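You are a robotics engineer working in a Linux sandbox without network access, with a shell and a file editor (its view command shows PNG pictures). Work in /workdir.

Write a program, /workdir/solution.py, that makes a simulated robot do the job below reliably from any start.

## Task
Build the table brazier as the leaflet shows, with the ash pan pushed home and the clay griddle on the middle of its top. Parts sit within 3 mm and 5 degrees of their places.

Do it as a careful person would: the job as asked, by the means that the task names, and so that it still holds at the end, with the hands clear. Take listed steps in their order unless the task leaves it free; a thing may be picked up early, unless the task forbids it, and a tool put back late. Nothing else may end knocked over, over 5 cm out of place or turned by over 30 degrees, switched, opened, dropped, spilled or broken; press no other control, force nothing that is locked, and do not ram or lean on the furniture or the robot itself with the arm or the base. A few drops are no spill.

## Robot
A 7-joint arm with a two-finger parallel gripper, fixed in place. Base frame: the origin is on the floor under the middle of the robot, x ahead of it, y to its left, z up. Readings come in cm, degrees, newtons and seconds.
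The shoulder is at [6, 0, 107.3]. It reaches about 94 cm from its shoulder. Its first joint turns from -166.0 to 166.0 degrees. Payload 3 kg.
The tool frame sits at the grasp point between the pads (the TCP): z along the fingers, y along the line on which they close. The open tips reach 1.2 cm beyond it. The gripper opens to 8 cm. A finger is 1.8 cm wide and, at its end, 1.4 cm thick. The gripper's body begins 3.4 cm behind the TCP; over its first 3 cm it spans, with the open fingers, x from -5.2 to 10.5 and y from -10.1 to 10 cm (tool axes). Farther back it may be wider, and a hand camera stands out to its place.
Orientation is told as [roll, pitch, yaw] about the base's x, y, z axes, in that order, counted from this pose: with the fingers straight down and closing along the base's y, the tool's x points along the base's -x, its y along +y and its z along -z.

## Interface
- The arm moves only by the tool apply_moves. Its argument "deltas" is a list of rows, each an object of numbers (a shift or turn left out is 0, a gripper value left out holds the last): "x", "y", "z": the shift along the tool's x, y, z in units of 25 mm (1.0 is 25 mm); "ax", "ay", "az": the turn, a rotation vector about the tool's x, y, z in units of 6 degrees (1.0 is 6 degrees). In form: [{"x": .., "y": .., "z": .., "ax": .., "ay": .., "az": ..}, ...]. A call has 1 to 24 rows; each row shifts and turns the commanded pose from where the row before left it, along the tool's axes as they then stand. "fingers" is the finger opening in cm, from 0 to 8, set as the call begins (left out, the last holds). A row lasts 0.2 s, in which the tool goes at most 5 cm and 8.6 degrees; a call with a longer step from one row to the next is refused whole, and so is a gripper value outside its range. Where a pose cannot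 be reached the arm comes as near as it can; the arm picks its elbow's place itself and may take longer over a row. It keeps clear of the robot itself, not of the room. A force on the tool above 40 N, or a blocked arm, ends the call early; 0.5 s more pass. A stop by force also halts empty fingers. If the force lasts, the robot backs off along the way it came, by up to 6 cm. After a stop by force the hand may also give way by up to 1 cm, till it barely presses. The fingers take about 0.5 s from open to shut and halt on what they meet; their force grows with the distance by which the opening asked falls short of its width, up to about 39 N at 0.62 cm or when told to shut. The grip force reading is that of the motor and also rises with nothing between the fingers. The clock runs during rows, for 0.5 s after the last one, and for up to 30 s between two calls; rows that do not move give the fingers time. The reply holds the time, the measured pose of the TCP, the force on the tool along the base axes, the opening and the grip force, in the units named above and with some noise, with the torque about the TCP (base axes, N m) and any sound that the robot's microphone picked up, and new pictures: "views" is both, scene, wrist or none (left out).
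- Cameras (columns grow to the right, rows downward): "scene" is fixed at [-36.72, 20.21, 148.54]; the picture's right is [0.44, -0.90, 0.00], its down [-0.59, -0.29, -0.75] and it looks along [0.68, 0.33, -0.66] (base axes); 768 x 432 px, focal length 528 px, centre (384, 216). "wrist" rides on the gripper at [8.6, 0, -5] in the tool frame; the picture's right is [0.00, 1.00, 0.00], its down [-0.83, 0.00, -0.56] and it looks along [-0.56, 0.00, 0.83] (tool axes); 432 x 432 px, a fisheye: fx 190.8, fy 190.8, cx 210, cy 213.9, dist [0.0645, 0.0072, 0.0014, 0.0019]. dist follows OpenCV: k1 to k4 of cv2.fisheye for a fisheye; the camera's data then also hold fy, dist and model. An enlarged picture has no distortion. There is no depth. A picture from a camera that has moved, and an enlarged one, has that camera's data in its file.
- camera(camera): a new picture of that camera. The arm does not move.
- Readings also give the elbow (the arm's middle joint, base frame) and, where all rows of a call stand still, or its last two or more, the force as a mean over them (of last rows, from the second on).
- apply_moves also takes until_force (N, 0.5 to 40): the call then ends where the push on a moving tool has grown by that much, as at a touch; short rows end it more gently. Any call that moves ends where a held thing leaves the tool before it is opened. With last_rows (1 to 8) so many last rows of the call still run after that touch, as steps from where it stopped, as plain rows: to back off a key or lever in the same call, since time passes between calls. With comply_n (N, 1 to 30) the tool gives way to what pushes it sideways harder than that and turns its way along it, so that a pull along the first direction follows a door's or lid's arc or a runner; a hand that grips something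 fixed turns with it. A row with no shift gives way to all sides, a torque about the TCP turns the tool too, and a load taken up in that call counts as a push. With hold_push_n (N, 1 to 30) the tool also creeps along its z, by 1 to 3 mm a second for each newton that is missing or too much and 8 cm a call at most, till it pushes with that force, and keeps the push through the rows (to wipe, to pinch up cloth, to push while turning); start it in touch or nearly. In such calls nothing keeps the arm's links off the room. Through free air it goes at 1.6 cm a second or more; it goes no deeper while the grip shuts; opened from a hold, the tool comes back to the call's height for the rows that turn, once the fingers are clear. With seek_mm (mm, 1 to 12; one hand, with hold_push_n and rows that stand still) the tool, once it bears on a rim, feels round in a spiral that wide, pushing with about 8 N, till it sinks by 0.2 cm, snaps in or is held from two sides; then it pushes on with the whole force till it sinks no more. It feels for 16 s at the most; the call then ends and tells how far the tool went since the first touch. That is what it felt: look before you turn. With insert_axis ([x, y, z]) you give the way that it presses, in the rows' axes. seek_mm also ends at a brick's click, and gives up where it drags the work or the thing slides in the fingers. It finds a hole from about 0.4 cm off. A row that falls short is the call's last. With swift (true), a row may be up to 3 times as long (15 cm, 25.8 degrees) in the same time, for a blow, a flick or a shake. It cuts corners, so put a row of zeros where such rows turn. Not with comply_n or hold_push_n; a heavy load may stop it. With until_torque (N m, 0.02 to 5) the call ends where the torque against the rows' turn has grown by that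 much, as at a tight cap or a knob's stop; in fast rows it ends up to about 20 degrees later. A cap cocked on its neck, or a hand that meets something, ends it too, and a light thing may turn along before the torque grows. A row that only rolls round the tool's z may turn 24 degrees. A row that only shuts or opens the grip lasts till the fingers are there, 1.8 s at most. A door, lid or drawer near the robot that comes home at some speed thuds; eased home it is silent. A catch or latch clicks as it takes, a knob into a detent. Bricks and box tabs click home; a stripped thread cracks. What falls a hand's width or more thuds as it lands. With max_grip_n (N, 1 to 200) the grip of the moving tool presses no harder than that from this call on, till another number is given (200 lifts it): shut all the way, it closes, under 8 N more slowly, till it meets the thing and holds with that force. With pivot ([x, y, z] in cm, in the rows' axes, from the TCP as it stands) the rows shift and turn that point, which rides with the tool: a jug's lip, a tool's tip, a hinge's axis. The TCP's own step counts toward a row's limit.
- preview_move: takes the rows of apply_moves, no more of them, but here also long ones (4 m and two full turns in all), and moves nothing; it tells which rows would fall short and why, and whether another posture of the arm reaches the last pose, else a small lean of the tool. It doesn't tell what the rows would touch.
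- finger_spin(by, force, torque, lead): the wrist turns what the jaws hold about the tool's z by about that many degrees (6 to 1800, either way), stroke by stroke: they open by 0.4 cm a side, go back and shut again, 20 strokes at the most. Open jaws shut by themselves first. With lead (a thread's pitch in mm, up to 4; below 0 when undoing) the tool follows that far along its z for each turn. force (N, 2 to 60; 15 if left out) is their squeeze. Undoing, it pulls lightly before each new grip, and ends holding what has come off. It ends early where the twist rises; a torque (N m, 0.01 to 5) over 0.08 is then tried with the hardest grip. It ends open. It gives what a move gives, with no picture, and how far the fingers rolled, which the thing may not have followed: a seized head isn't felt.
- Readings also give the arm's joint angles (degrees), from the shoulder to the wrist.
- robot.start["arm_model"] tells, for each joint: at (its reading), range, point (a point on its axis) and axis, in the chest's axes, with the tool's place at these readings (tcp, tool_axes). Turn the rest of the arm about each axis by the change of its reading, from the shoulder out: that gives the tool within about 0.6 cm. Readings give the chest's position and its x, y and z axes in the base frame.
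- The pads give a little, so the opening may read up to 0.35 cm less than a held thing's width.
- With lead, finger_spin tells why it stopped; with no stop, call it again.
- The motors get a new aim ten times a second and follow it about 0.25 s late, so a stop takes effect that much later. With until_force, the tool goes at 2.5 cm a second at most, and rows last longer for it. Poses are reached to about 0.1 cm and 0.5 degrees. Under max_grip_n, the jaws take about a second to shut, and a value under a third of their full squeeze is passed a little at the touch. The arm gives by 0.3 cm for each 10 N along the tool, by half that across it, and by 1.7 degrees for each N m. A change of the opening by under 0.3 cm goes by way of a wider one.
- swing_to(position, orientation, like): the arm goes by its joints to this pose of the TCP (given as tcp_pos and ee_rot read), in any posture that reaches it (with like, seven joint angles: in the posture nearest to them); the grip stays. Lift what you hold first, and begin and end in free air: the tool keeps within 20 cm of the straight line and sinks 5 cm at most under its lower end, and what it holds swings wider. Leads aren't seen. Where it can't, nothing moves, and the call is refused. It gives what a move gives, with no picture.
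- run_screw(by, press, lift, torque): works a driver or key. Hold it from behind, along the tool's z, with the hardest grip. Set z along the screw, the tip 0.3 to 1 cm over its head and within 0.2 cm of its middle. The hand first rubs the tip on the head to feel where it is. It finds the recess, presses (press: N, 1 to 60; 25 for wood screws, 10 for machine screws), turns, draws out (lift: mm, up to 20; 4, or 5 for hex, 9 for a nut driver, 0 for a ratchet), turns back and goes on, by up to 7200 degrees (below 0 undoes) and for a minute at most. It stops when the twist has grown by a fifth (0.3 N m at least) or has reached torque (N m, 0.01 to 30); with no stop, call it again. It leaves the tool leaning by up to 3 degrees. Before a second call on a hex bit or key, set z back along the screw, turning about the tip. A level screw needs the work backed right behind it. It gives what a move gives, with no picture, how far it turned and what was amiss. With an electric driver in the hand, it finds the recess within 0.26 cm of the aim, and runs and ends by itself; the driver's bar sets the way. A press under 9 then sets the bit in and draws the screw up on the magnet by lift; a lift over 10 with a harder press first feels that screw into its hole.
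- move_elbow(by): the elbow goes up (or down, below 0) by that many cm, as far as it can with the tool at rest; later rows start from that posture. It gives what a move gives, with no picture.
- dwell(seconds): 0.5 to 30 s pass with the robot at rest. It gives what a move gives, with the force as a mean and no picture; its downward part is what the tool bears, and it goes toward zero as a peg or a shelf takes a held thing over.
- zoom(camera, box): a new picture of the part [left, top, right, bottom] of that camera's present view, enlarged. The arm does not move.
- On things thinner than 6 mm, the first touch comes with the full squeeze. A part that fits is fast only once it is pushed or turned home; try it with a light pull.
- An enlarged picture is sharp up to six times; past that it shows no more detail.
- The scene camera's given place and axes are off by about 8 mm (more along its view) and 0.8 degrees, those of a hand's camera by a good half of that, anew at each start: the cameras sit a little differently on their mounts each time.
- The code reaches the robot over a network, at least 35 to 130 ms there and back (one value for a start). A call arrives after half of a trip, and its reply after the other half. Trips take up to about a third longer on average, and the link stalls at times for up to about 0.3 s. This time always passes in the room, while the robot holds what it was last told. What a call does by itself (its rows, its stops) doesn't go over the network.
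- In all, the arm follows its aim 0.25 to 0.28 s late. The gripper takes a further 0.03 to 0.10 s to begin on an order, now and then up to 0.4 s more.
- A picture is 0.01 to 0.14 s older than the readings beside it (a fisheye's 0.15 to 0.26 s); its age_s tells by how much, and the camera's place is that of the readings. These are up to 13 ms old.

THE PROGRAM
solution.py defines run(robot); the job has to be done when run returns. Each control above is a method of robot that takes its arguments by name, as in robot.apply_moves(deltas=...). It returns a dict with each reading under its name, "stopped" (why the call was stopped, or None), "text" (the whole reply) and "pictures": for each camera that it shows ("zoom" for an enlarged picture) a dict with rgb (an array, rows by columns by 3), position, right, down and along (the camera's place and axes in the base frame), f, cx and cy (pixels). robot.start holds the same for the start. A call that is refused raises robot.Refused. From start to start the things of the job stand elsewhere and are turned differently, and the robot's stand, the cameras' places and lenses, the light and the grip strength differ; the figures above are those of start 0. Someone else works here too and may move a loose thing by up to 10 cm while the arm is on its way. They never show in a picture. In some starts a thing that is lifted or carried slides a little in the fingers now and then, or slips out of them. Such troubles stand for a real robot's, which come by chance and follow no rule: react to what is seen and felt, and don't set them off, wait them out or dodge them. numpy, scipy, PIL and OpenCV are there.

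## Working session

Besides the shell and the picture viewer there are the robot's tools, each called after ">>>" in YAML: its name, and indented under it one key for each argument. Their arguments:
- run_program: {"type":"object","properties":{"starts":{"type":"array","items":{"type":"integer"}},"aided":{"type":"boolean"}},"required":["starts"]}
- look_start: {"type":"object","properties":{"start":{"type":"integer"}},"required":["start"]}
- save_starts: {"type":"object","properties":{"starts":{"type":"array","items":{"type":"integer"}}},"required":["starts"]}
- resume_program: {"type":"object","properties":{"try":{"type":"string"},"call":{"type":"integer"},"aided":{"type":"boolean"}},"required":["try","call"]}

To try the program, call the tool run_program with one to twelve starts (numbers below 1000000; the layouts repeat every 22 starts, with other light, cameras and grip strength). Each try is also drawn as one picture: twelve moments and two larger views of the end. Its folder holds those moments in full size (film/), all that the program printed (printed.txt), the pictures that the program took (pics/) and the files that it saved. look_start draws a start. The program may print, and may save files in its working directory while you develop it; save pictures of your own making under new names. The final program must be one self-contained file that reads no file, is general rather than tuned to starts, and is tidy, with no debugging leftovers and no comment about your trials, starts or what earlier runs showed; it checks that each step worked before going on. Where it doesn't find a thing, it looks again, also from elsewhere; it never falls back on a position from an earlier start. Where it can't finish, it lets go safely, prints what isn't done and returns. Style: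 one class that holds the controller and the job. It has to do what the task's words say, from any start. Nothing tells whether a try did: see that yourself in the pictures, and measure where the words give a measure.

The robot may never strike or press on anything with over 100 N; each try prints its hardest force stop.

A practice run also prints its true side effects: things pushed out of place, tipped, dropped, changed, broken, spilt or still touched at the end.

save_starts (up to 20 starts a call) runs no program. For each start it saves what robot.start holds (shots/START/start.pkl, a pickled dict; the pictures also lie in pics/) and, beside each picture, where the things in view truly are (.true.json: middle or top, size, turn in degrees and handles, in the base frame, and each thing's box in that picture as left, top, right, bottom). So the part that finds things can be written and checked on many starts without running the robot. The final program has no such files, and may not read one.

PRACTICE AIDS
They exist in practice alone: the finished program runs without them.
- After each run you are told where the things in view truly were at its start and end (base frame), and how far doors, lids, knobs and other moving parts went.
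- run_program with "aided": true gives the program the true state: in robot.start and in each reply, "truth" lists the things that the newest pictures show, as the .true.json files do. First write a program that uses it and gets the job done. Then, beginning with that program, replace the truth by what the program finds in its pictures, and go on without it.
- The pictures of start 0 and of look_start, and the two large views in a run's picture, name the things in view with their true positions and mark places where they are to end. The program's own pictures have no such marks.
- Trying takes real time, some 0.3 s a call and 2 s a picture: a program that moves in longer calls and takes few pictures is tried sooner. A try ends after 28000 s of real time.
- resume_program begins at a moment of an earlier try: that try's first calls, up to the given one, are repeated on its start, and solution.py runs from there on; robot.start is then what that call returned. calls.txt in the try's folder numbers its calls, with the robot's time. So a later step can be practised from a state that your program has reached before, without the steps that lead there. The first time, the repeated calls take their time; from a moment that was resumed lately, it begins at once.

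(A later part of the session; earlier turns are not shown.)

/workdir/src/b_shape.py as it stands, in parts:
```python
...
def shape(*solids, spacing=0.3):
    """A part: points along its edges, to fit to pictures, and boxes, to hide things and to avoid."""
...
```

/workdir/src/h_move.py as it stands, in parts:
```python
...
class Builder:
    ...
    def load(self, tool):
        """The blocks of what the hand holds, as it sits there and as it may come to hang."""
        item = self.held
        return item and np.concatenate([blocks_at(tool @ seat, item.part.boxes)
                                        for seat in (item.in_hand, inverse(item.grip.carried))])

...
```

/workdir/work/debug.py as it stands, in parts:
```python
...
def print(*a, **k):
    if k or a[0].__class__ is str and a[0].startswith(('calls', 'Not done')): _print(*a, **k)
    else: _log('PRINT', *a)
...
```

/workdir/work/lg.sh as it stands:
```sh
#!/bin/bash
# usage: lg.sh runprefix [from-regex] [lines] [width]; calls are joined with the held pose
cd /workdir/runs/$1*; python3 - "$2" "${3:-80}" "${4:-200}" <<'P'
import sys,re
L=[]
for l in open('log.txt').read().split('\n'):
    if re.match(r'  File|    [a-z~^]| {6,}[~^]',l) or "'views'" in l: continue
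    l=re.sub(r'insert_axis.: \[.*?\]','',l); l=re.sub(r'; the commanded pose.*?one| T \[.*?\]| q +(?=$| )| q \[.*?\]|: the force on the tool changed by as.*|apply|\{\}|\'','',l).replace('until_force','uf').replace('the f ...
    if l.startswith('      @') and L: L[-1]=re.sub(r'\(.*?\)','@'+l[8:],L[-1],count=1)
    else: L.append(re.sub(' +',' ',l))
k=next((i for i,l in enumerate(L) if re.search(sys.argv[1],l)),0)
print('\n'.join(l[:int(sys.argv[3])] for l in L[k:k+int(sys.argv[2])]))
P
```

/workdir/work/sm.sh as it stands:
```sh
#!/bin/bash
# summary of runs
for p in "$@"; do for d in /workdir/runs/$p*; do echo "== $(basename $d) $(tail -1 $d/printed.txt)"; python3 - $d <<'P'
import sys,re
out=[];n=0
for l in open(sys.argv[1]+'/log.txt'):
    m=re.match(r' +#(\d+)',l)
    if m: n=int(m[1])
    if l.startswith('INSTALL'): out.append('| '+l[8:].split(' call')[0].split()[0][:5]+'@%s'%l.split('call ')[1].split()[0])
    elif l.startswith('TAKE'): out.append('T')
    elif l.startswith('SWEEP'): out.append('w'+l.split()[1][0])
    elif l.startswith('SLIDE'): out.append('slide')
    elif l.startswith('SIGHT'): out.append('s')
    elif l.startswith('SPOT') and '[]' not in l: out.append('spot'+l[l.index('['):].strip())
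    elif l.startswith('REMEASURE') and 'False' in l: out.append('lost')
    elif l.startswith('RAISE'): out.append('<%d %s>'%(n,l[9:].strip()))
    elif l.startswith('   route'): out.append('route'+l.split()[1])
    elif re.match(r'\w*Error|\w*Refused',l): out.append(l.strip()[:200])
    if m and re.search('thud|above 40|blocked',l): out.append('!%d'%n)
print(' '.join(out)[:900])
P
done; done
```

>>> run_program:
  starts: [536,537,538,539,540,541,542,543,544,545,546,547]

```text
start 536: the program ran to its end; ended at 621 s after 229 calls; force stops 0; side effects: none; picture: runs/069_start536/film.png
truly, at the start (base frame, cm): pierced wall middle [46.6, 36.6, 79.3], turned 2.0 degrees; handle wall middle [42.8, 56.8, 75.9], turned 88.0 degrees; handle wall middle [48.7, 52.0, 76.0], turned -111.0 degrees; draught wall middle [46.8, 33.3, 79.3], turned 2.0 degrees; ash pan middle [64.5, 46.7, 75.7], turned 12.0 degrees; fire grate middle [63.3, 64.9, 75.5], turned 92.0 degrees; pot frame middle [6.2, 55.9, 75.0], turned 178.0 degrees; clay griddle middle [8.0, 37.1, 75.5], turned 175.0 degrees; wall rack middle [46.5, 39.4, 75.1], turned 2.0 degrees; brazier base middle [28.5, 44.1, 79.9], turned 0.0 degrees
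truly, at the end (base frame, cm): pierced wall middle [28.4, 52.1, 80.3], turned 0.0 degrees; handle wall middle [44.3, 54.6, 76.0], turned 93.0 degrees; handle wall middle [50.8, 50.4, 76.1], turned -105.0 degrees; draught wall middle [47.6, 32.2, 79.3], turned -1.0 degrees; ash pan middle [64.5, 46.7, 75.7], turned 12.0 degrees; fire grate middle [63.3, 64.9, 75.5], turned 92.0 degrees; pot frame middle [6.2, 55.9, 75.0], turned 178.0 degrees; clay griddle middle [8.0, 37.1, 75.5], turned 175.0 degrees; wall rack middle [47.7, 38.1, 75.1], turned -1.0 degrees; brazier base middle [28.5, 44.2, 79.9], turned 0.0 degrees; brazier leaflet middle [31.5, 75.4, 87.3], turned 0.0 degrees
Not done: handle wall, handle wall, draught wall, ash pan, grate, pot frame, griddle
calls 229 t 620.5 real 999 cpu 225

start 537: the program ran to its end; ended at 419 s after 155 calls; force stops 0; side effects: none; picture: runs/069_start537/film.png
truly, at the start (base frame, cm): pierced wall middle [41.3, 39.5, 79.3], turned 1.0 degrees; handle wall middle [40.8, 59.4, 75.5], turned 157.0 degrees; handle wall middle [41.3, 47.4, 79.3], turned 1.0 degrees; draught wall middle [41.4, 36.2, 79.3], turned 1.0 degrees; ash pan middle [58.5, 45.9, 75.7], turned 10.0 degrees; fire grate middle [59.1, 63.6, 75.5], turned 9.0 degrees; pot frame middle [1.0, 62.5, 75.0], turned 0.0 degrees; clay griddle middle [4.8, 43.1, 75.5], turned 87.0 degrees; wall rack middle [41.3, 42.3, 75.1], turned 1.0 degrees
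truly, at the end (base frame, cm): pierced wall middle [23.5, 57.1, 80.3], turned 0.0 degrees; handle wall middle [30.2, 50.6, 80.6], turned -90.0 degrees; handle wall middle [37.1, 50.1, 76.3], turned -41.0 degrees; draught wall middle [41.4, 36.2, 79.3], turned 0.0 degrees; ash pan middle [58.5, 45.9, 75.7], turned 10.0 degrees; fire grate middle [59.1, 63.6, 75.5], turned 9.0 degrees; pot frame middle [1.0, 62.5, 75.0], turned 0.0 degrees; clay griddle middle [4.8, 43.1, 75.5], turned 87.0 degrees; wall rack middle [41.3, 42.3, 75.1], turned 0.0 degrees; brazier base middle [23.5, 49.2, 79.9], turned 0.0 degrees; brazier leaflet middle [26.5, 80.4, 87.3], turned 0.0 degrees
Not done: handle wall, draught wall, ash pan, grate, pot frame, griddle
calls 155 t 419.1 real 815 cpu 166

start 538: the program ran to its end; ended at 456 s after 202 calls; force stops 0; side effects: none; picture: runs/069_start538/film.png
truly, at the start (base frame, cm): pierced wall middle [54.8, 1.5, 79.3], turned -34.0 degrees; handle wall middle [75.9, 11.4, 75.5], turned 148.0 degrees; handle wall middle [59.2, 8.0, 79.3], turned -34.0 degrees; draught wall middle [52.9, -1.2, 79.3], turned -34.0 degrees; ash pan middle [70.1, -6.2, 75.7], turned -45.0 degrees; fire grate middle [92.7, 16.0, 75.5], turned -52.0 degrees; pot frame middle [41.4, 47.0, 75.0], turned -45.0 degrees; clay griddle middle [25.8, 35.6, 75.5], turned -122.0 degrees; brazier base middle [47.8, 21.7, 79.9], turned -45.0 degrees; hinge fork middle [11.9, 48.2, 76.8], turned -45.0 degrees; ring bracket middle [18.7, 55.7, 75.7], turned -41.0 degrees
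truly, at the end (base frame, cm): pierced wall middle [53.2, 27.1, 80.3], turned -45.0 degrees; handle wall middle [43.8, 27.3, 80.3], turned 45.0 degrees; handle wall middle [53.3, 17.7, 80.3], turned -135.0 degrees; draught wall middle [44.0, 17.8, 80.3], turned -45.0 degrees; ash pan middle [43.3, 17.0, 77.5], turned -45.0 degrees; fire grate middle [92.7, 16.0, 75.5], turned -52.0 degrees; pot frame middle [41.4, 47.0, 75.0], turned -45.0 degrees; clay griddle middle [25.8, 35.6, 75.5], turned -122.0 degrees; brazier base middle [47.7, 21.5, 79.9], turned -45.0 degrees; wall rack middle [56.2, 3.6, 75.1], turned -34.0 degrees
Not done: ash pan, grate, pot frame, griddle
calls 202 t 456.1 real 730 cpu 111

start 539: the program ran to its end; ended at 743 s after 354 calls; force stops 0; side effects: none; picture: runs/069_start539/film.png
truly, at the start (base frame, cm): pierced wall middle [52.1, 34.1, 79.3], turned -3.0 degrees; handle wall middle [52.3, 37.4, 79.3], turned -3.0 degrees; handle wall middle [53.1, 56.4, 75.5], turned 153.0 degrees; draught wall middle [51.9, 30.8, 79.3], turned -3.0 degrees; ash pan middle [68.2, 36.7, 75.7], turned 169.0 degrees; fire grate middle [70.0, 58.6, 75.5], turned 15.0 degrees; pot frame middle [13.2, 56.8, 75.0], turned -5.0 degrees; clay griddle middle [9.9, 35.7, 75.5], turned -25.0 degrees; wall rack middle [52.3, 36.9, 75.1], turned -3.0 degrees; brazier base middle [33.5, 44.1, 79.9], turned 0.0 degrees
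truly, at the end (base frame, cm): handle wall middle [40.2, 45.5, 80.3], turned -90.0 degrees; handle wall middle [26.7, 45.4, 80.3], turned 90.0 degrees; draught wall middle [33.4, 38.9, 80.3], turned 0.0 degrees; ash pan middle [33.4, 43.4, 77.5], turned 0.0 degrees; fire grate middle [33.5, 45.5, 81.1], turned 0.0 degrees; pot frame middle [33.6, 45.5, 85.9], turned 0.0 degrees; clay griddle middle [33.5, 45.6, 88.5], turned 1.0 degrees; brazier base middle [33.5, 44.1, 79.9], turned 0.0 degrees; wall rack middle [52.3, 36.9, 75.1], turned -3.0 degrees; brazier leaflet middle [36.5, 75.4, 87.3], turned 0.0 degrees
calls 354 t 743.1 real 1040 cpu 181

start 540: the program ran to its end; ended at 620 s after 298 calls; force stops 0; side effects: none; picture: runs/069_start540/film.png
truly, at the start (base frame, cm): pierced wall middle [42.0, 34.8, 79.3], turned 4.0 degrees; handle wall middle [41.6, 54.6, 75.5], turned -169.0 degrees; handle wall middle [41.5, 42.6, 79.3], turned 4.0 degrees; draught wall middle [42.2, 31.5, 79.3], turned 4.0 degrees; ash pan middle [58.8, 38.5, 75.7], turned -25.0 degrees; fire grate middle [58.0, 60.4, 75.5], turned 84.0 degrees; pot frame middle [0.0, 56.8, 75.0], turned -5.0 degrees; clay griddle middle [2.5, 34.5, 75.5], turned 110.0 degrees; wall rack middle [41.8, 37.6, 75.1], turned 4.0 degrees; brazier base middle [23.5, 44.1, 79.9], turned 0.0 degrees
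truly, at the end (base frame, cm): pierced wall middle [23.5, 52.2, 80.3], turned 0.0 degrees; handle wall middle [16.8, 45.6, 80.3], turned 90.0 degrees; handle wall middle [30.2, 45.5, 80.3], turned -90.0 degrees; draught wall middle [23.5, 39.0, 80.3], turned 0.0 degrees; ash pan middle [23.6, 43.5, 77.5], turned 0.0 degrees; fire grate middle [23.6, 45.6, 81.1], turned 0.0 degrees; pot frame middle [23.4, 45.6, 85.9], turned 0.0 degrees; clay griddle middle [23.5, 45.6, 88.5], turned -179.0 degrees; brazier base middle [23.5, 44.2, 79.9], turned 0.0 degrees; wall rack middle [41.8, 37.6, 75.1], turned 4.0 degrees; brazier leaflet middle [25.3, 76.0, 87.3], turned -1.0 degrees
calls 298 t 619.9 real 873 cpu 133

start 541: the program ran to its end; ended at 522 s after 266 calls; force stops 0; side effects: none; picture: runs/069_start541/film.png
truly, at the start (base frame, cm): pierced wall middle [48.6, 39.4, 79.3], turned -3.0 degrees; handle wall middle [48.8, 42.7, 79.3], turned -3.0 degrees; handle wall middle [49.0, 47.3, 79.3], turned -3.0 degrees; draught wall middle [48.5, 36.1, 79.3], turned -3.0 degrees; ash pan middle [64.9, 47.0, 75.7], turned -8.0 degrees; fire grate middle [48.1, 60.4, 75.5], turned 82.0 degrees; pot frame middle [6.0, 62.5, 75.0], turned 0.0 degrees; clay griddle middle [8.0, 44.0, 75.5], turned 20.0 degrees; brazier base middle [28.5, 49.1, 79.9], turned 0.0 degrees; wall rack middle [48.8, 42.2, 75.1], turned -3.0 degrees
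truly, at the end (base frame, cm): handle wall middle [21.8, 50.4, 80.3], turned 90.0 degrees; draught wall middle [28.7, 43.9, 80.3], turned 0.0 degrees; ash pan middle [28.5, 48.4, 77.5], turned 0.0 degrees; fire grate middle [28.5, 50.5, 81.1], turned 0.0 degrees; pot frame middle [28.5, 50.4, 85.9], turned 1.0 degrees; clay griddle middle [28.6, 50.4, 88.5], turned 2.0 degrees; brazier base middle [28.6, 49.1, 79.9], turned 0.0 degrees; brazier leaflet middle [31.5, 80.4, 87.3], turned 0.0 degrees; wall rack middle [48.7, 42.0, 75.1], turned -2.0 degrees
calls 266 t 521.6 real 751 cpu 107

start 542: the program ran to its end; ended at 750 s after 342 calls; force stops 0; side effects: none; picture: runs/069_start542/film.png
truly, at the start (base frame, cm): pierced wall middle [56.9, 37.0, 79.3], turned -6.0 degrees; handle wall middle [57.2, 40.3, 79.3], turned -6.0 degrees; handle wall middle [40.7, 58.7, 75.5], turned -179.0 degrees; draught wall middle [56.6, 33.7, 79.3], turned -6.0 degrees; ash pan middle [72.3, 37.3, 75.7], turned 177.0 degrees; fire grate middle [60.1, 57.7, 75.5], turned 2.0 degrees; pot frame middle [11.0, 57.5, 75.0], turned 0.0 degrees; clay griddle middle [13.0, 39.0, 75.5], turned 20.0 degrees; wall rack middle [57.2, 39.8, 75.1], turned -6.0 degrees; brazier base middle [33.5, 44.1, 79.9], turned 0.0 degrees
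truly, at the end (base frame, cm): handle wall middle [40.3, 45.6, 80.3], turned -90.0 degrees; handle wall middle [26.8, 45.5, 80.3], turned 90.0 degrees; draught wall middle [33.6, 39.0, 80.3], turned 0.0 degrees; ash pan middle [33.6, 43.4, 77.5], turned 0.0 degrees; fire grate middle [33.6, 45.6, 81.1], turned 0.0 degrees; pot frame middle [33.5, 45.5, 85.9], turned 0.0 degrees; clay griddle middle [33.5, 45.6, 88.5], turned 1.0 degrees; brazier base middle [33.6, 44.1, 79.9], turned 0.0 degrees; brazier leaflet middle [36.5, 75.4, 87.3], turned 0.0 degrees; wall rack middle [57.2, 39.8, 75.1], turned -6.0 degrees
calls 342 t 750.3 real 1061 cpu 193

start 543: the program ran to its end; ended at 581 s after 273 calls; force stops 0; side effects: none; picture: runs/069_start543/film.png
truly, at the start (base frame, cm): pierced wall middle [58.3, 7.0, 79.3], turned -52.0 degrees; handle wall middle [60.9, 9.0, 79.3], turned -52.0 degrees; handle wall middle [76.1, 12.3, 75.5], turned -45.0 degrees; draught wall middle [55.7, 5.0, 79.3], turned -52.0 degrees; ash pan middle [72.2, -6.4, 75.7], turned -41.0 degrees; fire grate middle [91.9, 16.7, 75.5], turned -114.0 degrees; pot frame middle [44.9, 50.6, 75.0], turned -45.0 degrees; clay griddle middle [33.3, 35.6, 75.5], turned -25.0 degrees; hinge fork middle [15.4, 51.8, 76.8], turned -45.0 degrees; ring bracket middle [22.3, 59.2, 75.7], turned -41.0 degrees; brazier base middle [51.4, 25.2, 79.9], turned -45.0 degrees; column sleeve middle [9.5, 59.0, 77.7], turned -45.0 degrees
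truly, at the end (base frame, cm): handle wall middle [57.2, 21.2, 80.3], turned -135.0 degrees; handle wall middle [47.6, 30.8, 80.3], turned 45.0 degrees; draught wall middle [47.8, 21.4, 80.3], turned -45.0 degrees; ash pan middle [50.9, 24.7, 77.5], turned -45.0 degrees; pot frame middle [52.4, 26.0, 85.9], turned -45.0 degrees; clay griddle middle [52.4, 26.1, 88.5], turned -46.0 degrees; brazier base middle [51.4, 25.1, 79.9], turned -45.0 degrees; wall rack middle [60.4, 8.7, 75.1], turned -51.0 degrees; brazier leaflet middle [75.6, 45.2, 87.3], turned -45.0 degrees
calls 273 t 581.1 real 847 cpu 127

start 544: the program ran to its end; ended at 630 s after 276 calls; force stops 0; side effects: none; picture: runs/069_start544/film.png
truly, at the start (base frame, cm): pierced wall middle [58.9, 5.3, 79.3], turned -35.0 degrees; handle wall middle [60.8, 7.9, 79.3], turned -35.0 degrees; handle wall middle [70.1, 20.1, 75.5], turned -99.0 degrees; draught wall middle [57.0, 2.5, 79.3], turned -35.0 degrees; ash pan middle [72.1, -3.8, 75.7], turned -39.0 degrees; fire grate middle [87.5, 13.4, 75.5], turned -68.0 degrees; pot frame middle [42.8, 52.2, 75.0], turned -44.0 degrees; clay griddle middle [29.5, 34.3, 75.5], turned 22.0 degrees; brazier base middle [51.4, 25.2, 79.9], turned -45.0 degrees; wall rack middle [60.5, 7.5, 75.1], turned -35.0 degrees
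truly, at the end (base frame, cm): handle wall middle [57.1, 21.4, 80.3], turned -135.0 degrees; handle wall middle [47.5, 31.0, 80.3], turned 45.0 degrees; ash pan middle [50.9, 24.7, 77.5], turned -45.0 degrees; pot frame middle [52.4, 26.1, 85.9], turned -45.0 degrees; clay griddle middle [52.4, 26.1, 88.5], turned -44.0 degrees; brazier base middle [51.4, 25.2, 79.9], turned -45.0 degrees; wall rack middle [60.5, 7.5, 75.1], turned -35.0 degrees; brazier leaflet middle [75.6, 45.2, 87.3], turned -45.0 degrees
calls 276 t 630.0 real 932 cpu 153

start 545: the program ran to its end; ended at 654 s after 306 calls; force stops 0; side effects: none; picture: runs/069_start545/film.png
truly, at the start (base frame, cm): pierced wall middle [47.7, 42.0, 79.3], turned -8.0 degrees; handle wall middle [48.2, 45.2, 79.3], turned -8.0 degrees; handle wall middle [42.0, 58.6, 75.5], turned -98.0 degrees; draught wall middle [47.3, 38.7, 79.3], turned -8.0 degrees; ash pan middle [65.6, 45.0, 75.7], turned 7.0 degrees; fire grate middle [61.9, 68.2, 75.5], turned 96.0 degrees; pot frame middle [1.7, 63.0, 75.0], turned -4.0 degrees; clay griddle middle [5.6, 43.0, 75.5], turned -88.0 degrees; wall rack middle [48.1, 44.7, 75.1], turned -8.0 degrees; brazier base middle [28.5, 49.1, 79.9], turned 0.0 degrees
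truly, at the end (base frame, cm): handle wall middle [35.3, 50.5, 80.3], turned -90.0 degrees; draught wall middle [28.6, 43.9, 80.3], turned 0.0 degrees; ash pan middle [28.5, 48.4, 77.5], turned 0.0 degrees; fire grate middle [28.6, 50.5, 81.1], turned -180.0 degrees; pot frame middle [28.6, 50.5, 85.9], turned 1.0 degrees; clay griddle middle [28.6, 50.5, 88.5], turned 2.0 degrees; brazier base middle [28.6, 49.1, 79.9], turned 0.0 degrees; wall rack middle [48.1, 44.6, 75.1], turned -8.0 degrees; brazier leaflet middle [31.5, 80.4, 87.3], turned 0.0 degrees
calls 306 t 654.1 real 1002 cpu 165

start 546: the program ran to its end; ended at 708 s after 317 calls; force stops 0; side effects: none; picture: runs/069_start546/film.png
truly, at the start (base frame, cm): pierced wall middle [52.9, 48.4, 79.3], turned 0.0 degrees; handle wall middle [52.9, 51.7, 79.3], turned 0.0 degrees; handle wall middle [34.8, 70.0, 75.5], turned -167.0 degrees; draught wall middle [52.8, 45.1, 79.3], turned 0.0 degrees; ash pan middle [70.0, 47.8, 75.7], turned -27.0 degrees; fire grate middle [57.9, 67.5, 75.5], turned -88.0 degrees; pot frame middle [11.0, 67.5, 75.0], turned 0.0 degrees; clay griddle middle [13.0, 49.0, 75.5], turned 20.0 degrees
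truly, at the end (base frame, cm): handle wall middle [40.2, 55.5, 80.3], turned -90.0 degrees; handle wall middle [26.8, 55.4, 80.3], turned 90.0 degrees; draught wall middle [33.5, 48.8, 80.3], turned 0.0 degrees; ash pan middle [33.5, 53.2, 77.5], turned 0.0 degrees; fire grate middle [33.5, 55.4, 81.1], turned -180.0 degrees; pot frame middle [33.6, 55.5, 85.9], turned 0.0 degrees; clay griddle middle [33.6, 55.4, 88.5], turned 1.0 degrees; brazier base middle [33.5, 54.1, 79.9], turned 0.0 degrees; wall rack middle [52.8, 51.0, 75.1], turned 0.0 degrees; brazier leaflet middle [36.5, 85.4, 87.3], turned 0.0 degrees
calls 317 t 707.9 real 1024 cpu 182

start 547: the program ran to its end; ended at 512 s after 254 calls; force stops 0; side effects: none; picture: runs/069_start547/film.png
truly, at the start (base frame, cm): pierced wall middle [56.7, 2.4, 79.3], turned -51.0 degrees; handle wall middle [59.2, 4.4, 79.3], turned -51.0 degrees; handle wall middle [67.5, 18.4, 75.5], turned -60.0 degrees; draught wall middle [54.1, 0.3, 79.3], turned -51.0 degrees; ash pan middle [69.0, -8.8, 75.7], turned -43.0 degrees; fire grate middle [82.7, 7.9, 75.5], turned 93.0 degrees; pot frame middle [41.4, 47.0, 75.0], turned -45.0 degrees; clay griddle middle [24.9, 33.0, 75.5], turned -80.0 degrees; hinge fork middle [11.9, 48.2, 76.8], turned -45.0 degrees; ring bracket middle [18.7, 55.7, 75.7], turned -41.0 degrees; column sleeve middle [6.0, 55.5, 77.7], turned -45.0 degrees; brazier base middle [47.8, 21.7, 79.9], turned -45.0 degrees
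truly, at the end (base frame, cm): handle wall middle [53.6, 17.9, 80.3], turned -135.0 degrees; handle wall middle [44.0, 27.5, 80.3], turned 45.0 degrees; draught wall middle [44.2, 18.1, 80.3], turned -45.0 degrees; ash pan middle [47.3, 21.2, 77.5], turned -45.0 degrees; pot frame middle [48.8, 22.6, 85.9], turned -45.0 degrees; clay griddle middle [48.7, 22.6, 88.5], turned -45.0 degrees; brazier base middle [47.8, 21.7, 79.9], turned -45.0 degrees; wall rack middle [58.8, 4.1, 75.1], turned -51.0 degrees; brazier leaflet middle [72.0, 41.6, 87.3], turned -45.0 degrees
calls 254 t 511.9 real 767 cpu 113
```

```bash
cd /workdir; work/sm.sh 069
```

```text
== 069_start536 calls 229 t 620.5 real 999 cpu 225
| pierc@20 T s | handl@46 T <56 take the handle wall slipped out of the fingers> slide T <84 take the handle wall slipped out of the fingers> slide lost T <115 take something came up with the handle wall> lost slide lost T <146 take the handle wall slipped out of the fingers> lost slide lost T <177 take something came up with the handle wall> lost T <198 take the handle wall slipped out of the fingers> slide lost T <228 take the handle wall slipped out of the fingers>
== 069_start537 calls 155 t 419.1 real 815 cpu 166
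| pierc@20 T s | handl@45 T !57 <57 travel the handle wall slipped out of the fingers> T s s wT | handl@108 T <123 take something came up with the handle wall> <137 advance the hand cannot get at the handle wall> <141 advance the hand cannot get at the handle wall> <145 advance the hand cannot get at the handle wall> <149 advance the hand cannot get at the handle wall> <153 advance the hand cannot get at the handle wall>
== 069_start538 calls 202 t 456.1 real 730 cpu 111
| pierc@20 T s wT | handl@56 T s wT | handl@83 T s route-0.2 s | draug@116 T s wT | ash@151 T s s route-0.7 route-0.7 <181 travel the arm did not arrive> route-0.7 route-0.7 <186 travel the arm did not arrive> route-0.7 route-0.7 <191 travel the arm did not arrive> route-0.7 route-0.7 <196 travel the arm did not arrive> route-0.7 route-0.7 <201 travel the arm did not arrive>
== 069_start539 calls 354 t 743.1 real 1040 cpu 181
| pierc@20 T route-0.2 s | handl@49 T s wT | handl@79 T s s | draug@111 T s wF | ash@155 slide T s route-0.2 <182 travel the ash pan slipped out of the fingers> T s s | grate@224 slide slide T s s | pot@279 T s s s s | gridd@320 T lost <325 take the griddle is no longer where it was> T s s
== 069_start540 calls 298 t 619.9 real 873 cpu 133
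| pierc@20 T s | handl@46 T s wT | handl@81 slide T s s wT | draug@135 T s wT | ash@166 T s T s s | grate@219 T s s | pot@244 T s s | gridd@269 T s s
== 069_start541 calls 266 t 521.6 real 751 cpu 107
| pierc@20 T s | handl@46 T s wT | handl@75 T s | draug@105 T s wT | ash@150 T s s | grate@187 T s s | pot@214 T s s | gridd@239 T s s
== 069_start542 calls 342 t 750.3 real 1061 cpu 193
| pierc@20 T s | handl@46 T s wT | handl@74 slide T s s wT !125 route-0.7 !126 <126 travel the arm was stopped on its way (stopped in row 1: the arm was blocked (arm near the robot's body); the commanded pose is now the measured one)> !127 !128 <128 travel the arm was stopped on its way (stopped in row 1: the arm was blocked (arm near the robot's body); the commanded pose is now the measured one)> !129 lost lost lost lost <147 locate the handle wall is not where it was> | draug@158 T s | ash@186 T s T s s | grate@253 lost T s s | pot@281 T s s s | gridd@316 route-0.7 T route-0.7 s route-0.7 s
== 069_start543 calls 273 t 581.1 real 847 cpu 127
| pierc@20 T s | handl@47 T s | handl@72 T s s wT | draug@117 T s | ash@145 T s s | grate@180 slide T s s | pot@222 T s s | gridd@248 T s route-0.7 s
== 069_start544 calls 276 t 630.0 real 932 cpu 153
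| pierc@20 T s | handl@45 T s | handl@71 slide T s s | draug@115 T s | ash@142 T s s route-0.7 route-0.7 | grate@176 slide T s s | pot@214 T s s | gridd@243 T lost <248 take the griddle is no longer where it was> T s route-0.7 s
== 069_start545 calls 306 t 654.1 real 1002 cpu 165
| pierc@20 T s | handl@45 T s wT | handl@78 slide T s route-0.2 s wT | draug@132 T s wT | ash@160 T s s | grate@196 slide lost <202 slide the grate is no longer where it was> slide T s s | pot@251 T s s s | gridd@282 T s s
== 069_start546 calls 317 t 707.9 real 1024 cpu 182
| pierc@20 T s | handl@49 T s wT | handl@85 slide T s s wT | draug@135 T s | ash@160 T s s route-0.7 route-0.7 | grate@211 slide slide T s s | pot@263 T s s s | gridd@294 T s s
== 069_start547 calls 254 t 511.9 real 767 cpu 113
| pierc@20 T s | handl@46 T s wT | handl@80 T s s | draug@111 T s wT | ash@139 T s s | grate@173 T s s | pot@200 T s s | gridd@228 T s s
```

```bash
cd /workdir; grep -v '^      @' runs/069_start538/log.txt | sed -n '/^ *#17[3-9]/,/#186/p' | sed 's/ T \[[^]]*\]//' | cut -c1-260 | head -30; echo; grep -v '^      @' runs/069_start542/log.txt | sed -n '/^ *#12[0-1] /,/#135/p' | sed 's/ T \[[^]]*\]//' | cut -c1-240 | head -30
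```

```text
   #173 t370.2 apply24 {'until_force': 5} (0.04 -14.09 3.88 | 0.1 6.2 89.7) F [0.5, 0.2, -1.6] w 1.39 27.8 q [-112, -18, 143, 158, 34, 17, -47]  
   #174 t371.0 apply1 {'until_force': 5} (0.01 -13.85 3.82 | 0.1 6.2 89.7) F [0.3, 0.0, -2.0] w 1.39 28.0 q   
   #175 t372.8 apply8 {'until_force': 4} (0.08 -13.77 3.55 | 0.1 6.2 89.7) F [-1.5, -0.4, 0.3] w 1.39 27.9 q [-113, -19, 144, 157, 35, 17, -48] stopped in row 6: the force on the tool changed by as much as was asked; the commanded pose now lies on the row's li
   #176 t374.2 apply3 {'fingers': 3.3} (0.09 -13.78 3.55 | 0.0 6.1 89.7) F [-0.18, -0.3, -0.2] w 3.29 0.0 q   
   #177 t377.2 apply5 {'until_force': 10} (0.10 -13.80 9.31 | 0.0 6.1 89.7) F [-0.7, -0.3, -0.5] w 3.29 0.0 q   
ROUND call 177
   route -0.7 33
   #178 t384.3 apply22 {} (2.38 -8.43 16.49 | -0.1 10.1 -20.6) F [-0.3, 0.1, -0.1] w 3.29 0.0 q [-105, 10, 122, 153, 4, 33, 80]  
   #179 t385.1 apply1 {'views': 'wrist'} (2.37 -8.44 16.48 | 0.0 10.1 -20.5) F [-0.1, -0.11, 0.03] w 3.29 0.0 q   
   BASE (-0.04 0.00 -0.01 | -0.0 -0.0 -0.1) 0.67/1056
REMEASURE ash pan True (0.22 -12.28 1.80 | -0.1 -0.4 -0.5) change (0.22 -0.08 0.00 | -0.1 -0.4 -0.5)  d023_re_ash_pan
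   route -0.7 54
   #181 t391.3 apply18 {'fingers': 0.0} (1.22 -15.40 16.46 | 6.8 -20.7 73.2) F [0.4, 0.9, 0.0] w 0.01 21.8 q [-122, 26, 117, 174, -51, 8, 15]  out of reach, approached as far as the arm can: row 14 (row 14: the arm would meet the robot's body; short by 0.3 cm 
RAISE in travel the arm did not arrive
PRINT the arm did not arrive
   #182 t393.6 apply6 {'until_force': 10, 'fingers': 1.51} (1.16 -15.34 20.34 | 6.8 -20.7 73.2) F [-1.5, 0.5, 0.5] w 1.48 0.2 q   
ROUND call 182
   route -0.7 41
   #183 t399.4 apply17 {} (2.50 -8.57 16.51 | 0.1 10.1 -20.6) F [0.7, 0.1, 0.4] w 1.48 0.1 q [-106, 10, 123, 154, 3, 33, 80]  
   #184 t400.2 apply1 {'views': 'wrist'} (2.45 -8.59 16.53 | 0.1 10.0 -20.7) F [-0.18, -0.01, 0.08] w 1.48 0.0 q   
   BASE (-0.01 0.01 -0.01 | -0.0 -0.0 0.0) 0.71/1053
REMEASURE ash pan True (0.22 -12.27 1.80 | -0.0 -0.6 -0.5) change (0.00 0.00 -0.01 | 0.1 -0.2 0.0)  d024_re_ash_pan
   route -0.7 54
   #186 t406.7 apply18 {'fingers': 0.0} (1.38 -15.57 16.43 | 6.3 -20.8 74.4) F [-0.3, -0.3, 0.3] w 0.02 21.5 q [-123, 27, 117, 174, -51, 8, 14]  out of reach, approached as far as the arm can: row 15 (row 15: the arm would meet the robot's body; short by 1.5 c

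   #120 t271.5 apply13 {'until_force': 6} (-8.56 0.01 14.03 | -1.4 87.7 178.5) F [-0.7, 1.1, -1.6] w 5.13 37.2 q [-36, -45, 128, 134, -67, 59, -24] stopped in row 2: the force on the tool changed by as much as was asked; the commanded pose 
   #121 t272.9 apply4 {'comply_n': 1.5} (-8.56 0.01 14.03 | -1.2 87.6 178.8) F [-1.1, 0.61, -2.49] w 5.13 37.4 q   
   #122 t274.1 apply13 {'until_force': 6} (-8.56 -0.03 13.69 | -0.2 87.6 179.8) F [-0.1, 0.5, -2.4] w 5.13 37.0 q [-36, -46, 128, 134, -66, 59, -24] stopped in row 3: the force on the tool changed by as much as was asked; the commanded pose
   #123 t275.5 apply4 {'comply_n': 1.5} (-8.58 -0.00 13.62 | -0.6 87.6 179.4) F [-1.64, 0.95, -1.77] w 5.13 37.0 q   
   #124 t276.9 apply3 {'fingers': 6.8} (-8.54 -0.04 13.65 | 0.1 87.6 -179.9) F [-0.02, 0.22, -0.6] w 6.83 0.1 q   
   #125 t277.7 apply5 {'until_force': 10} (-8.54 -0.04 13.64 | 0.1 87.6 -179.9) F [-0.2, 0.0, -0.3] w 6.83 0.0 q  stopped in row 1: the arm was blocked (arm near the robot's body); the commanded pose is now the measured one 
AGAIN call 125
   route -0.7 36
   #126 t280.1 apply20 {} (-8.54 -0.04 13.65 | 0.1 87.6 -179.9) F [0.3, -0.5, 0.0] w 6.83 0.1 q [-36, -46, 128, 134, -66, 58, -24] stopped in row 1: the arm was blocked (arm near the robot's body); the commanded pose is now the measured one
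RAISE in travel the arm was stopped on its way (stopped in row 1: the arm was blocked (arm near the robot's body); the commanded pose is now the measured one)
PRINT the arm was stopped on its way (stopped in row 1: the arm was blocked (arm near the robot's body); the commanded pose is now the measured one)
   #127 t280.8 apply6 {'until_force': 10, 'fingers': 8.0} (-8.54 -0.04 13.65 | 0.1 87.6 -179.9) F [-0.5, -1.4, 0.5] w 8.0 0.1 q  stopped in row 1: the arm was blocked (arm near the robot's body); the commanded pose is now the measured one 
ROUND call 127
   #128 t281.8 apply24 {} (-8.54 -0.04 13.65 | 0.1 87.6 -179.9) F [0.0, -0.4, 0.8] w 8.0 0.0 q [-36, -46, 128, 134, -66, 58, -24] stopped in row 1: the arm was blocked (arm near the robot's body); the commanded pose is now the measured one 
RAISE in travel the arm was stopped on its way (stopped in row 1: the arm was blocked (arm near the robot's body); the commanded pose is now the measured one)
PRINT the arm was stopped on its way (stopped in row 1: the arm was blocked (arm near the robot's body); the commanded pose is now the measured one)
   #129 t282.5 apply6 {'until_force': 10, 'fingers': 8.0} (-8.54 -0.04 13.65 | 0.1 87.6 -179.9) F [0.7, 0.4, 0.1] w 8.0 0.1 q  stopped in row 1: the arm was blocked (arm near the robot's body); the commanded pose is now the measured one 
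ROUND call 129
   #130 t288.4 apply24 {} (7.19 5.92 45.53 | -2.4 -16.5 47.9) F [-0.4, -0.3, 1.1] w 8.0 0.0 q [-19, 43, 101, 100, -54, 78, 40]  
   #131 t290.6 apply8 {} (19.96 2.02 22.52 | -0.0 10.1 -0.1) F [-0.5, 0.0, 0.5] w 8.0 0.0 q [-5, 58, 71, 85, -46, 80, 69]  
   #132 t291.4 apply1 {'views': 'wrist'} (19.95 2.05 22.54 | -0.0 10.1 -0.1) F [-0.25, -0.23, 0.0] w 8.0 0.1 q   
   #133 t293.8 apply8 {} (25.97 2.73 25.24 | -0.4 -5.3 41.8) F [-0.6, -0.1, -0.2] w 8.0 0.1 q [-5, 59, 73, 83, -59, 75, 28]  
   #134 t294.6 apply1 {'views': 'wrist'} (25.94 2.75 25.17 | -0.3 -5.1 41.7) F [-0.13, -0.15, 0.32] w 8.0 0.2 q   
   #135 t297.0 apply8 {} (20.11 0.87 23.29 | -0.1 3.0 90.8) F [-1.5, 0.5, 0.0] w 8.0 0.1 q [-10, 61, 79, 91, -62, 83, -14]  
```

```bash
cd /workdir; work/lg.sh 069_start537 'INSTALL handle' 140 170 | grep -E '^(SLIDE|REMEASURE handle|TAKE|PRINT|SIGHT|FOUND|INSTALL|AGAIN)|STOP|#1[12][0-9] ' | cut -c1-170
```

```text
INSTALL handle wall call 45 cpu 48
REMEASURE handle wall True (17.80 -3.17 0.80 | 1.3 -0.0 0.6) change (0.02 0.02 -0.00 | 0.2 -0.0 0.1) d006_re_handle_wall
REMEASURE handle wall True (15.78 5.13 2.28 | 104.8 0.0 157.1) change (0.01 -0.12 0.29 | -1.2 0.0 0.1) d007_re_handle_wall
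TAKE handle wall (0.00 -0.00 8.30 | 0.0 -0.0 180.0) open 1.3 scoop 0 short 0.0
REMEASURE handle wall True (17.80 -3.13 0.80 | 1.7 -0.0 0.6) change (0.01 0.04 0.00 | 0.4 0.0 -0.0) d008_re_handle_wall
 #57 t137.9 21 (7.30 -0.04 22.24 | 0.1 -0.0 97.0) F [0.0, 0.4, 1.0] w 0.0 28.0 STOP 21: the held thing left the tool heard: thud
PRINT the handle wall slipped out of the fingers
AGAIN call 58
REMEASURE handle wall True (15.78 5.02 2.35 | 105.6 -0.0 157.4) change (-0.06 0.02 -0.12 | 0.8 0.3 -0.1) d010_re_handle_wall
FOUND handle wall 0.81 (10.51 -3.93 2.24 | -86.9 -0.5 -41.7) fallen True placed False d012_again
REMEASURE handle wall True (15.67 5.04 2.50 | 105.1 0.0 157.5) change (0.11 0.14 -0.07 | -0.6 0.1 -0.0) d013_re_handle_wall
REMEASURE handle wall True (10.45 -3.92 2.32 | -87.6 -0.8 -41.7) change (-0.05 -0.08 -0.02 | -0.7 -0.1 -0.3) d014_re_handle_wall
TAKE handle wall (-0.00 1.70 7.08 | -0.0 60.0 90.0) open 6.800000000000001 scoop 46 short 0.0
REMEASURE handle wall True (15.66 5.03 2.50 | 104.8 0.0 157.4) change (0.01 -0.00 -0.01 | -0.2 -0.0 -0.0) d015_re_handle_wall
SIGHT handle wall base (0.00 0.00 0.00 | 0.0 0.0 0.0) item (16.95 8.43 6.35 | 61.3 -0.2 156.8) from grip (0.39 0.04 0.09 | 0.2 -31.4 0.6) [0.60/145] d016_sight_handle_wal
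SIGHT handle wall base (0.01 -0.03 0.00 | -0.0 0.0 0.1) item (6.66 -0.22 11.91 | 12.9 0.6 -90.7) from grip (0.38 -0.05 0.09 | -0.6 -31.3 0.7) [0.73/145, 0.65/145, 0.92/20
 #88 t226.3 11 {uf: 3} @(6.64 -0.04 10.96 | 12.8 -0.2 -89.7) F [-1.0, 0.8, -0.7] w 5.22 37.4 STOP 7
 #94 t238.0 18 {uf: 6} @(6.52 -0.05 3.91 | 0.1 -0.2 -89.9) F [2.1, -0.5, -1.9] w 5.22 37.3 STOP 16
 #96 t241.1 5 {uf: 6} @(6.54 -0.04 2.64 | 0.2 -0.2 -89.8) F [0.3, -0.5, -0.3] w 5.22 37.8 STOP 5
 #98 t243.6 1 {uf: 6} @(6.54 0.00 2.55 | 0.3 -0.3 -89.9) F [0.3, 0.0, 1.7] w 5.22 37.6 STOP 1
 #100 t246.2 1 {uf: 6} @(6.58 0.01 2.51 | 0.6 -0.4 -89.9) F [0.3, 0.3, 1.1] w 5.22 36.9 STOP 1
 #102 t248.8 1 {uf: 6} @(6.58 0.01 2.51 | 0.6 -0.4 -89.9) F [0.1, -0.1, 1.3] w 5.22 37.6 STOP 1
REMEASURE handle wall True (6.76 -0.01 1.98 | 0.8 -0.2 -89.7) change (0.01 0.16 0.18 | 0.8 -0.2 0.3) d018_re_handle_wall
REMEASURE handle wall True (10.66 -3.91 2.40 | -89.0 -4.4 -41.0) change (0.12 -0.08 0.17 | -1.3 -0.9 -3.6) d019_re_handle_wall
INSTALL handle wall call 108 cpu 84
 #112 t269.1 9 (17.31 -2.81 14.55 | 0.1 -19.8 148.2) F [-0.6, -0.3, -0.8] w 6.8 0.1 
REMEASURE handle wall True (10.61 -3.84 2.52 | -90.2 -4.5 -40.9) change (-0.07 -0.13 0.02 | -1.3 -0.1 -0.0) d020_re_handle_wall
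TAKE handle wall (2.13 -1.77 3.68 | 90.0 0.0 25.0) open 2.2 scoop 0 short 0.0
 #115 t288.6 24 {fingers: 2.2} (14.54 -2.28 14.70 | 0.6 20.6 -37.3) F [1.1, -0.3, -0.1] w 2.2 0.0 
 #116 t289.6 2 {fingers: 2.2} (14.43 -2.45 10.58 | -0.6 20.8 -40.8) F [0.2, -0.3, 0.1] w 2.2 0.0
REMEASURE handle wall True (10.60 -3.86 2.48 | -89.8 -4.5 -41.0) change (-0.00 0.04 -0.02 | 0.5 0.1 -0.0) d021_re_handle_wall
 #119 t292.8 3 {uf: 6} (14.33 -2.31 6.77 | 0.5 20.7 -40.8) F [0.5, 0.1, 0.5] w 2.2 0.1
 #120 t294.6 6 {uf: 5} (14.50 -2.32 4.46 | 0.5 20.7 -40.9) F [-0.3, 0.2, 0.2] w 2.2 0.1
 #121 t296.2 4 {fingers: 0.0} (14.47 -2.34 4.46 | 0.5 20.8 -40.7) F [-0.87, -0.89, 0.27] w 0.28 38.6
 #122 t298.1 7 {uf: 15} @(10.69 -3.75 5.44 | -89.4 -5.0 -41.1) F [0.1, -0.7, -5.4] w 0.28 38.1 
 #123 t299.3 3 (14.49 -2.29 7.43 | 0.6 20.3 -40.8) F [0.06, 0.1, -4.46] w 0.28 37.9
PRINT something came up with the handle wall
 #124 t300.4 2 (14.53 -2.45 8.51 | 0.4 21.0 -40.8) F [0.4, -0.8, -4.8] w 0.28 38.1
 #125 t301.1 1 {uf: 6} @(10.66 -3.80 6.42 | -89.6 -4.3 -41.0) F [-0.1, -0.6, -4.4] w 0.28 38.1
 #126 t301.9 1 {uf: 6} @(10.67 -3.80 6.44 | -89.6 -4.3 -41.0) F [0.1, 0.0, -5.6] w 0.28 37.7
 #127 t305.6 16 {uf: 4} @(10.66 -3.77 2.47 | -89.6 -4.0 -41.1) F [-0.1, 0.8, -2.7] w 0.28 38.0 STOP 16
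 #128 t307.0 3 {fingers: 2.2} (14.50 -2.33 4.44 | 0.4 21.3 -40.9) F [0.01, 0.06, -0.42] w 2.19 0.0
 #129 t309.9 5 {uf: 10} (14.62 -2.55 10.23 | 0.4 21.2 -40.9) F [0.4, -0.1, 0.4] w 2.19 0.2
AGAIN call 129
FOUND handle wall 0.70 (16.64 2.95 2.44 | 90.2 -4.8 -41.3) fallen False placed False d025_again
REMEASURE handle wall True (16.61 2.98 2.51 | 90.3 -4.1 -41.2) change (-0.03 0.07 -0.00 | 0.0 0.1 -0.6) d026_re_handle_wall
PRINT the hand cannot get at the handle wall
REMEASURE handle wall True (16.61 3.00 2.58 | 90.9 -4.8 -41.3) change (-0.01 0.07 -0.02 | 0.6 -0.1 0.7) d027_re_handle_wall
PRINT the hand cannot get at the handle wall
REMEASURE handle wall True (16.53 3.06 2.43 | 90.0 -4.5 -41.1) change (-0.11 -0.14 0.01 | -0.8 0.1 -0.3) d028_re_handle_wall
PRINT the hand cannot get at the handle wall
REMEASURE handle wall True (16.55 3.02 2.48 | 90.2 -4.5 -41.2) change (0.04 0.05 0.02 | 0.2 -0.1 -0.0) d029_re_handle_wall
PRINT the hand cannot get at the handle wall
REMEASURE handle wall True (16.56 3.02 2.48 | 90.2 -4.5 -41.2) change (0.01 -0.00 -0.01 | 0.0 -0.0 0.0) d030_re_handle_wall
PRINT the hand cannot get at the handle wall
```

```bash
cd /workdir; cat > work/q8.py <<'E'
import glob,re,sys,numpy as np
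for f in sorted(glob.glob('/workdir/runs/0[5-9]*/log.txt')):
    r=f.split('/')[3]
    if r[:3] not in sys.argv[1:]: continue
    Q=[(int(m[1]),eval(m[2])) for m in re.finditer(r'#(\d+) .* q (\[.*?\])',open(f).read())]
    q=np.array([x[1] for x in Q]); big=[n for n,x in Q if abs(x[2])>75]
    print(r[-3:],'q3 %d..%d'%(q[:,2].min(),q[:,2].max()),'n>75: %d/%d'%(len(big),len(Q)),big[:1],end=' | ')
E
python3 work/q8.py 059 062 063 069; echo; grep -o '#[0-9]* t[0-9.]* apply[0-9]* .*q \[[^]]*\]' runs/069_start538/log.txt | sed 's/ F .* q / /; s/{.*}//; s/ t[0-9.]* apply/ /' | sed -n '/^#11[0-9]/,/^#173/p' | cut -c1-110; python3 -c "
import pickle;s=pickle.load(open('/workdir/shots/0/start.pkl','rb'));print(s['arm_model']['range'])"
```

```text
500 q3 -6..42 n>75: 0/63 [] | 501 q3 -28..40 n>75: 0/90 [] | 502 q3 -18..58 n>75: 0/108 [] | 503 q3 -9..117 n>75: 8/98 [261] | 504 q3 -38..23 n>75: 0/119 [] | 505 q3 -20..39 n>75: 0/88 [] | 506 q3 -3..129 n>75: 10/105 [188] | 507 q3 -21..48 n>75: 0/96 [] | 508 q3 -12..56 n>75: 0/95 [] | 509 q3 -2..72 n>75: 0/95 [] | 510 q3 -70..66 n>75: 0/86 [] | 511 q3 -22..81 n>75: 2/90 [253] | 512 q3 -18..53 n>75: 0/107 [] | 513 q3 -16..62 n>75: 0/82 [] | 514 q3 -24..33 n>75: 0/87 [] | 515 q3 -19..52 n>75: 0/99 [] | 516 q3 -34..20 n>75: 0/30 [] | 517 q3 -11..108 n>75: 2/100 [166] | 518 q3 -9..48 n>75: 0/91 [] | 519 q3 -22..45 n>75: 0/78 [] | 520 q3 -24..86 n>75: 3/87 [144] | 521 q3 -21..56 n>75: 0/101 [] | 522 q3 -15..56 n>75: 0/92 [] | 523 q3 -31..126 n>75: 3/113 [188] | 524 q3 -14..45 n>75: 0/60 [] | 525 q3 -34..117 n>75: 7/81 [219] | 526 q3 -60..11 n>75: 0/72 [] | 527 q3 -34..40 n>75: 0/97 [] | 528 q3 -16..74 n>75: 0/104 [] | 529 q3 -14..107 n>75: 1/63 [190] | 530 q3 -21..53 n>75: 0/108 [] | 531 q3 -6..78 n>75: 2/100 [301] | 532 q3 -67..61 n>75: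 0/108 [] | 533 q3 -13..76 n>75: 1/126 [432] | 534 q3 -8..55 n>75: 0/109 [] | 535 q3 -14..52 n>75: 0/99 [] | 536 q3 -15..55 n>75: 0/78 [] | 537 q3 0..45 n>75: 0/46 [] | 538 q3 -26..144 n>75: 12/66 [173] | 539 q3 -16..84 n>75: 1/111 [153] | 540 q3 -1..69 n>75: 0/89 [] | 541 q3 -4..52 n>75: 0/79 [] | 542 q3 3..145 n>75: 21/109 [100] | 543 q3 -27..78 n>75: 2/93 [262] | 544 q3 -13..142 n>75: 3/93 [161] | 545 q3 -18..50 n>75: 0/97 [] | 546 q3 -11..54 n>75: 0/104 [] | 547 q3 -38..43 n>75: 0/75 [] | 
#110 9  (-8.56 0.19 9.19 | 1.0 64.4 -179.1) [19, 34, 39, 130, -81, 88, -20]
#113 24  (-7.74 0.06 19.08 | -1.5 -5.4 -5.7) [3, -1, 35, 142, -8, 40, 95]
#117 9  (19.17 -12.72 18.32 | 0.0 -5.1 -46.5) [-14, 1, 15, 142, -9, 38, 99]
#120 24  (19.65 -13.56 14.43 | -0.2 -0.1 139.7) [-28, 6, 26, 144, -5, 31, -92]
#121 7  (19.88 -13.97 13.56 | -1.0 0.1 -168.9) [-33, 8, 30, 144, -6, 29, -144]
#125 7  (19.98 -13.98 7.41 | -1.6 -0.0 -169.1) [-29, 18, 24, 143, -17, 20, -136]
#127 7  (19.96 -13.83 10.36 | -1.6 -0.0 -169.1) [-32, 13, 28, 144, -12, 24, -140]
#129 17  (0.15 -6.62 18.69 | 0.1 -0.0 179.7) [-14, -10, 40, 152, 11, 36, -118]
#136 14  (0.20 -6.63 17.60 | -0.2 -0.3 179.7) [-14, -8, 40, 152, 10, 34, -117]
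#140 8  (0.20 -6.42 16.64 | -0.0 -0.2 179.9) [-14, -6, 40, 152, 7, 32, -115]
#143 18  (0.13 -6.42 9.01 | -0.1 -0.2 179.9) [-12, 11, 34, 152, -17, 20, -98]
#144 10  (0.20 -6.42 8.96 | -0.1 -0.2 179.9) [-12, 11, 34, 152, -17, 20, -98]
#145 9  (0.23 -6.43 8.96 | -0.1 -0.2 179.9) [-12, 11, 34, 152, -17, 20, -98]
#146 9  (0.20 -6.45 8.84 | -0.1 -0.2 179.9) [-12, 11, 34, 152, -18, 20, -97]
#149 15  (-0.38 -7.29 19.20 | 0.2 -5.2 69.8) [-20, -17, 49, 156, 24, 32, -16]
#152 17  (34.85 -4.39 14.72 | 0.2 -4.8 -50.3) [-21, 31, 19, 106, -20, 47, 104]
#155 19  (35.34 -11.18 8.04 | 0.2 7.2 89.9) [-44, 41, 38, 109, -41, 50, -28]
#161 7  (35.46 -11.13 4.91 | -0.1 7.0 90.1) [-43, 44, 36, 108, -43, 47, -26]
#164 24  (-0.22 -21.14 12.46 | -0.3 7.0 89.5) [-31, -26, 61, 171, 36, 35, -52]
#173 24  (0.04 -14.09 3.88 | 0.1 6.2 89.7) [-112, -18, 143, 158, 34, 17, -47]
[[-164.0, 164.0], [-99.0, 99.0], [-164.0, 164.0], [6.0, 174.0], [-164.0, 164.0], [-33.0, 179.0], [-209.0, 119.0]]
```

```bash
cd /workdir; python3 -c "
import cv2,numpy as np
a=[cv2.imread('runs/069_start537/'+n) for n in ('d020_re_handle_wall.jpg','d025_again.jpg')]
print([x.shape for x in a])
a=[cv2.resize(x,None,fx=1600/x.shape[1],fy=1600/x.shape[1]) for x in a]
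cv2.imwrite('work/m1.png',np.vstack(a))"
```

```text
[(648, 2592, 3), (648, 1944, 3)]
```

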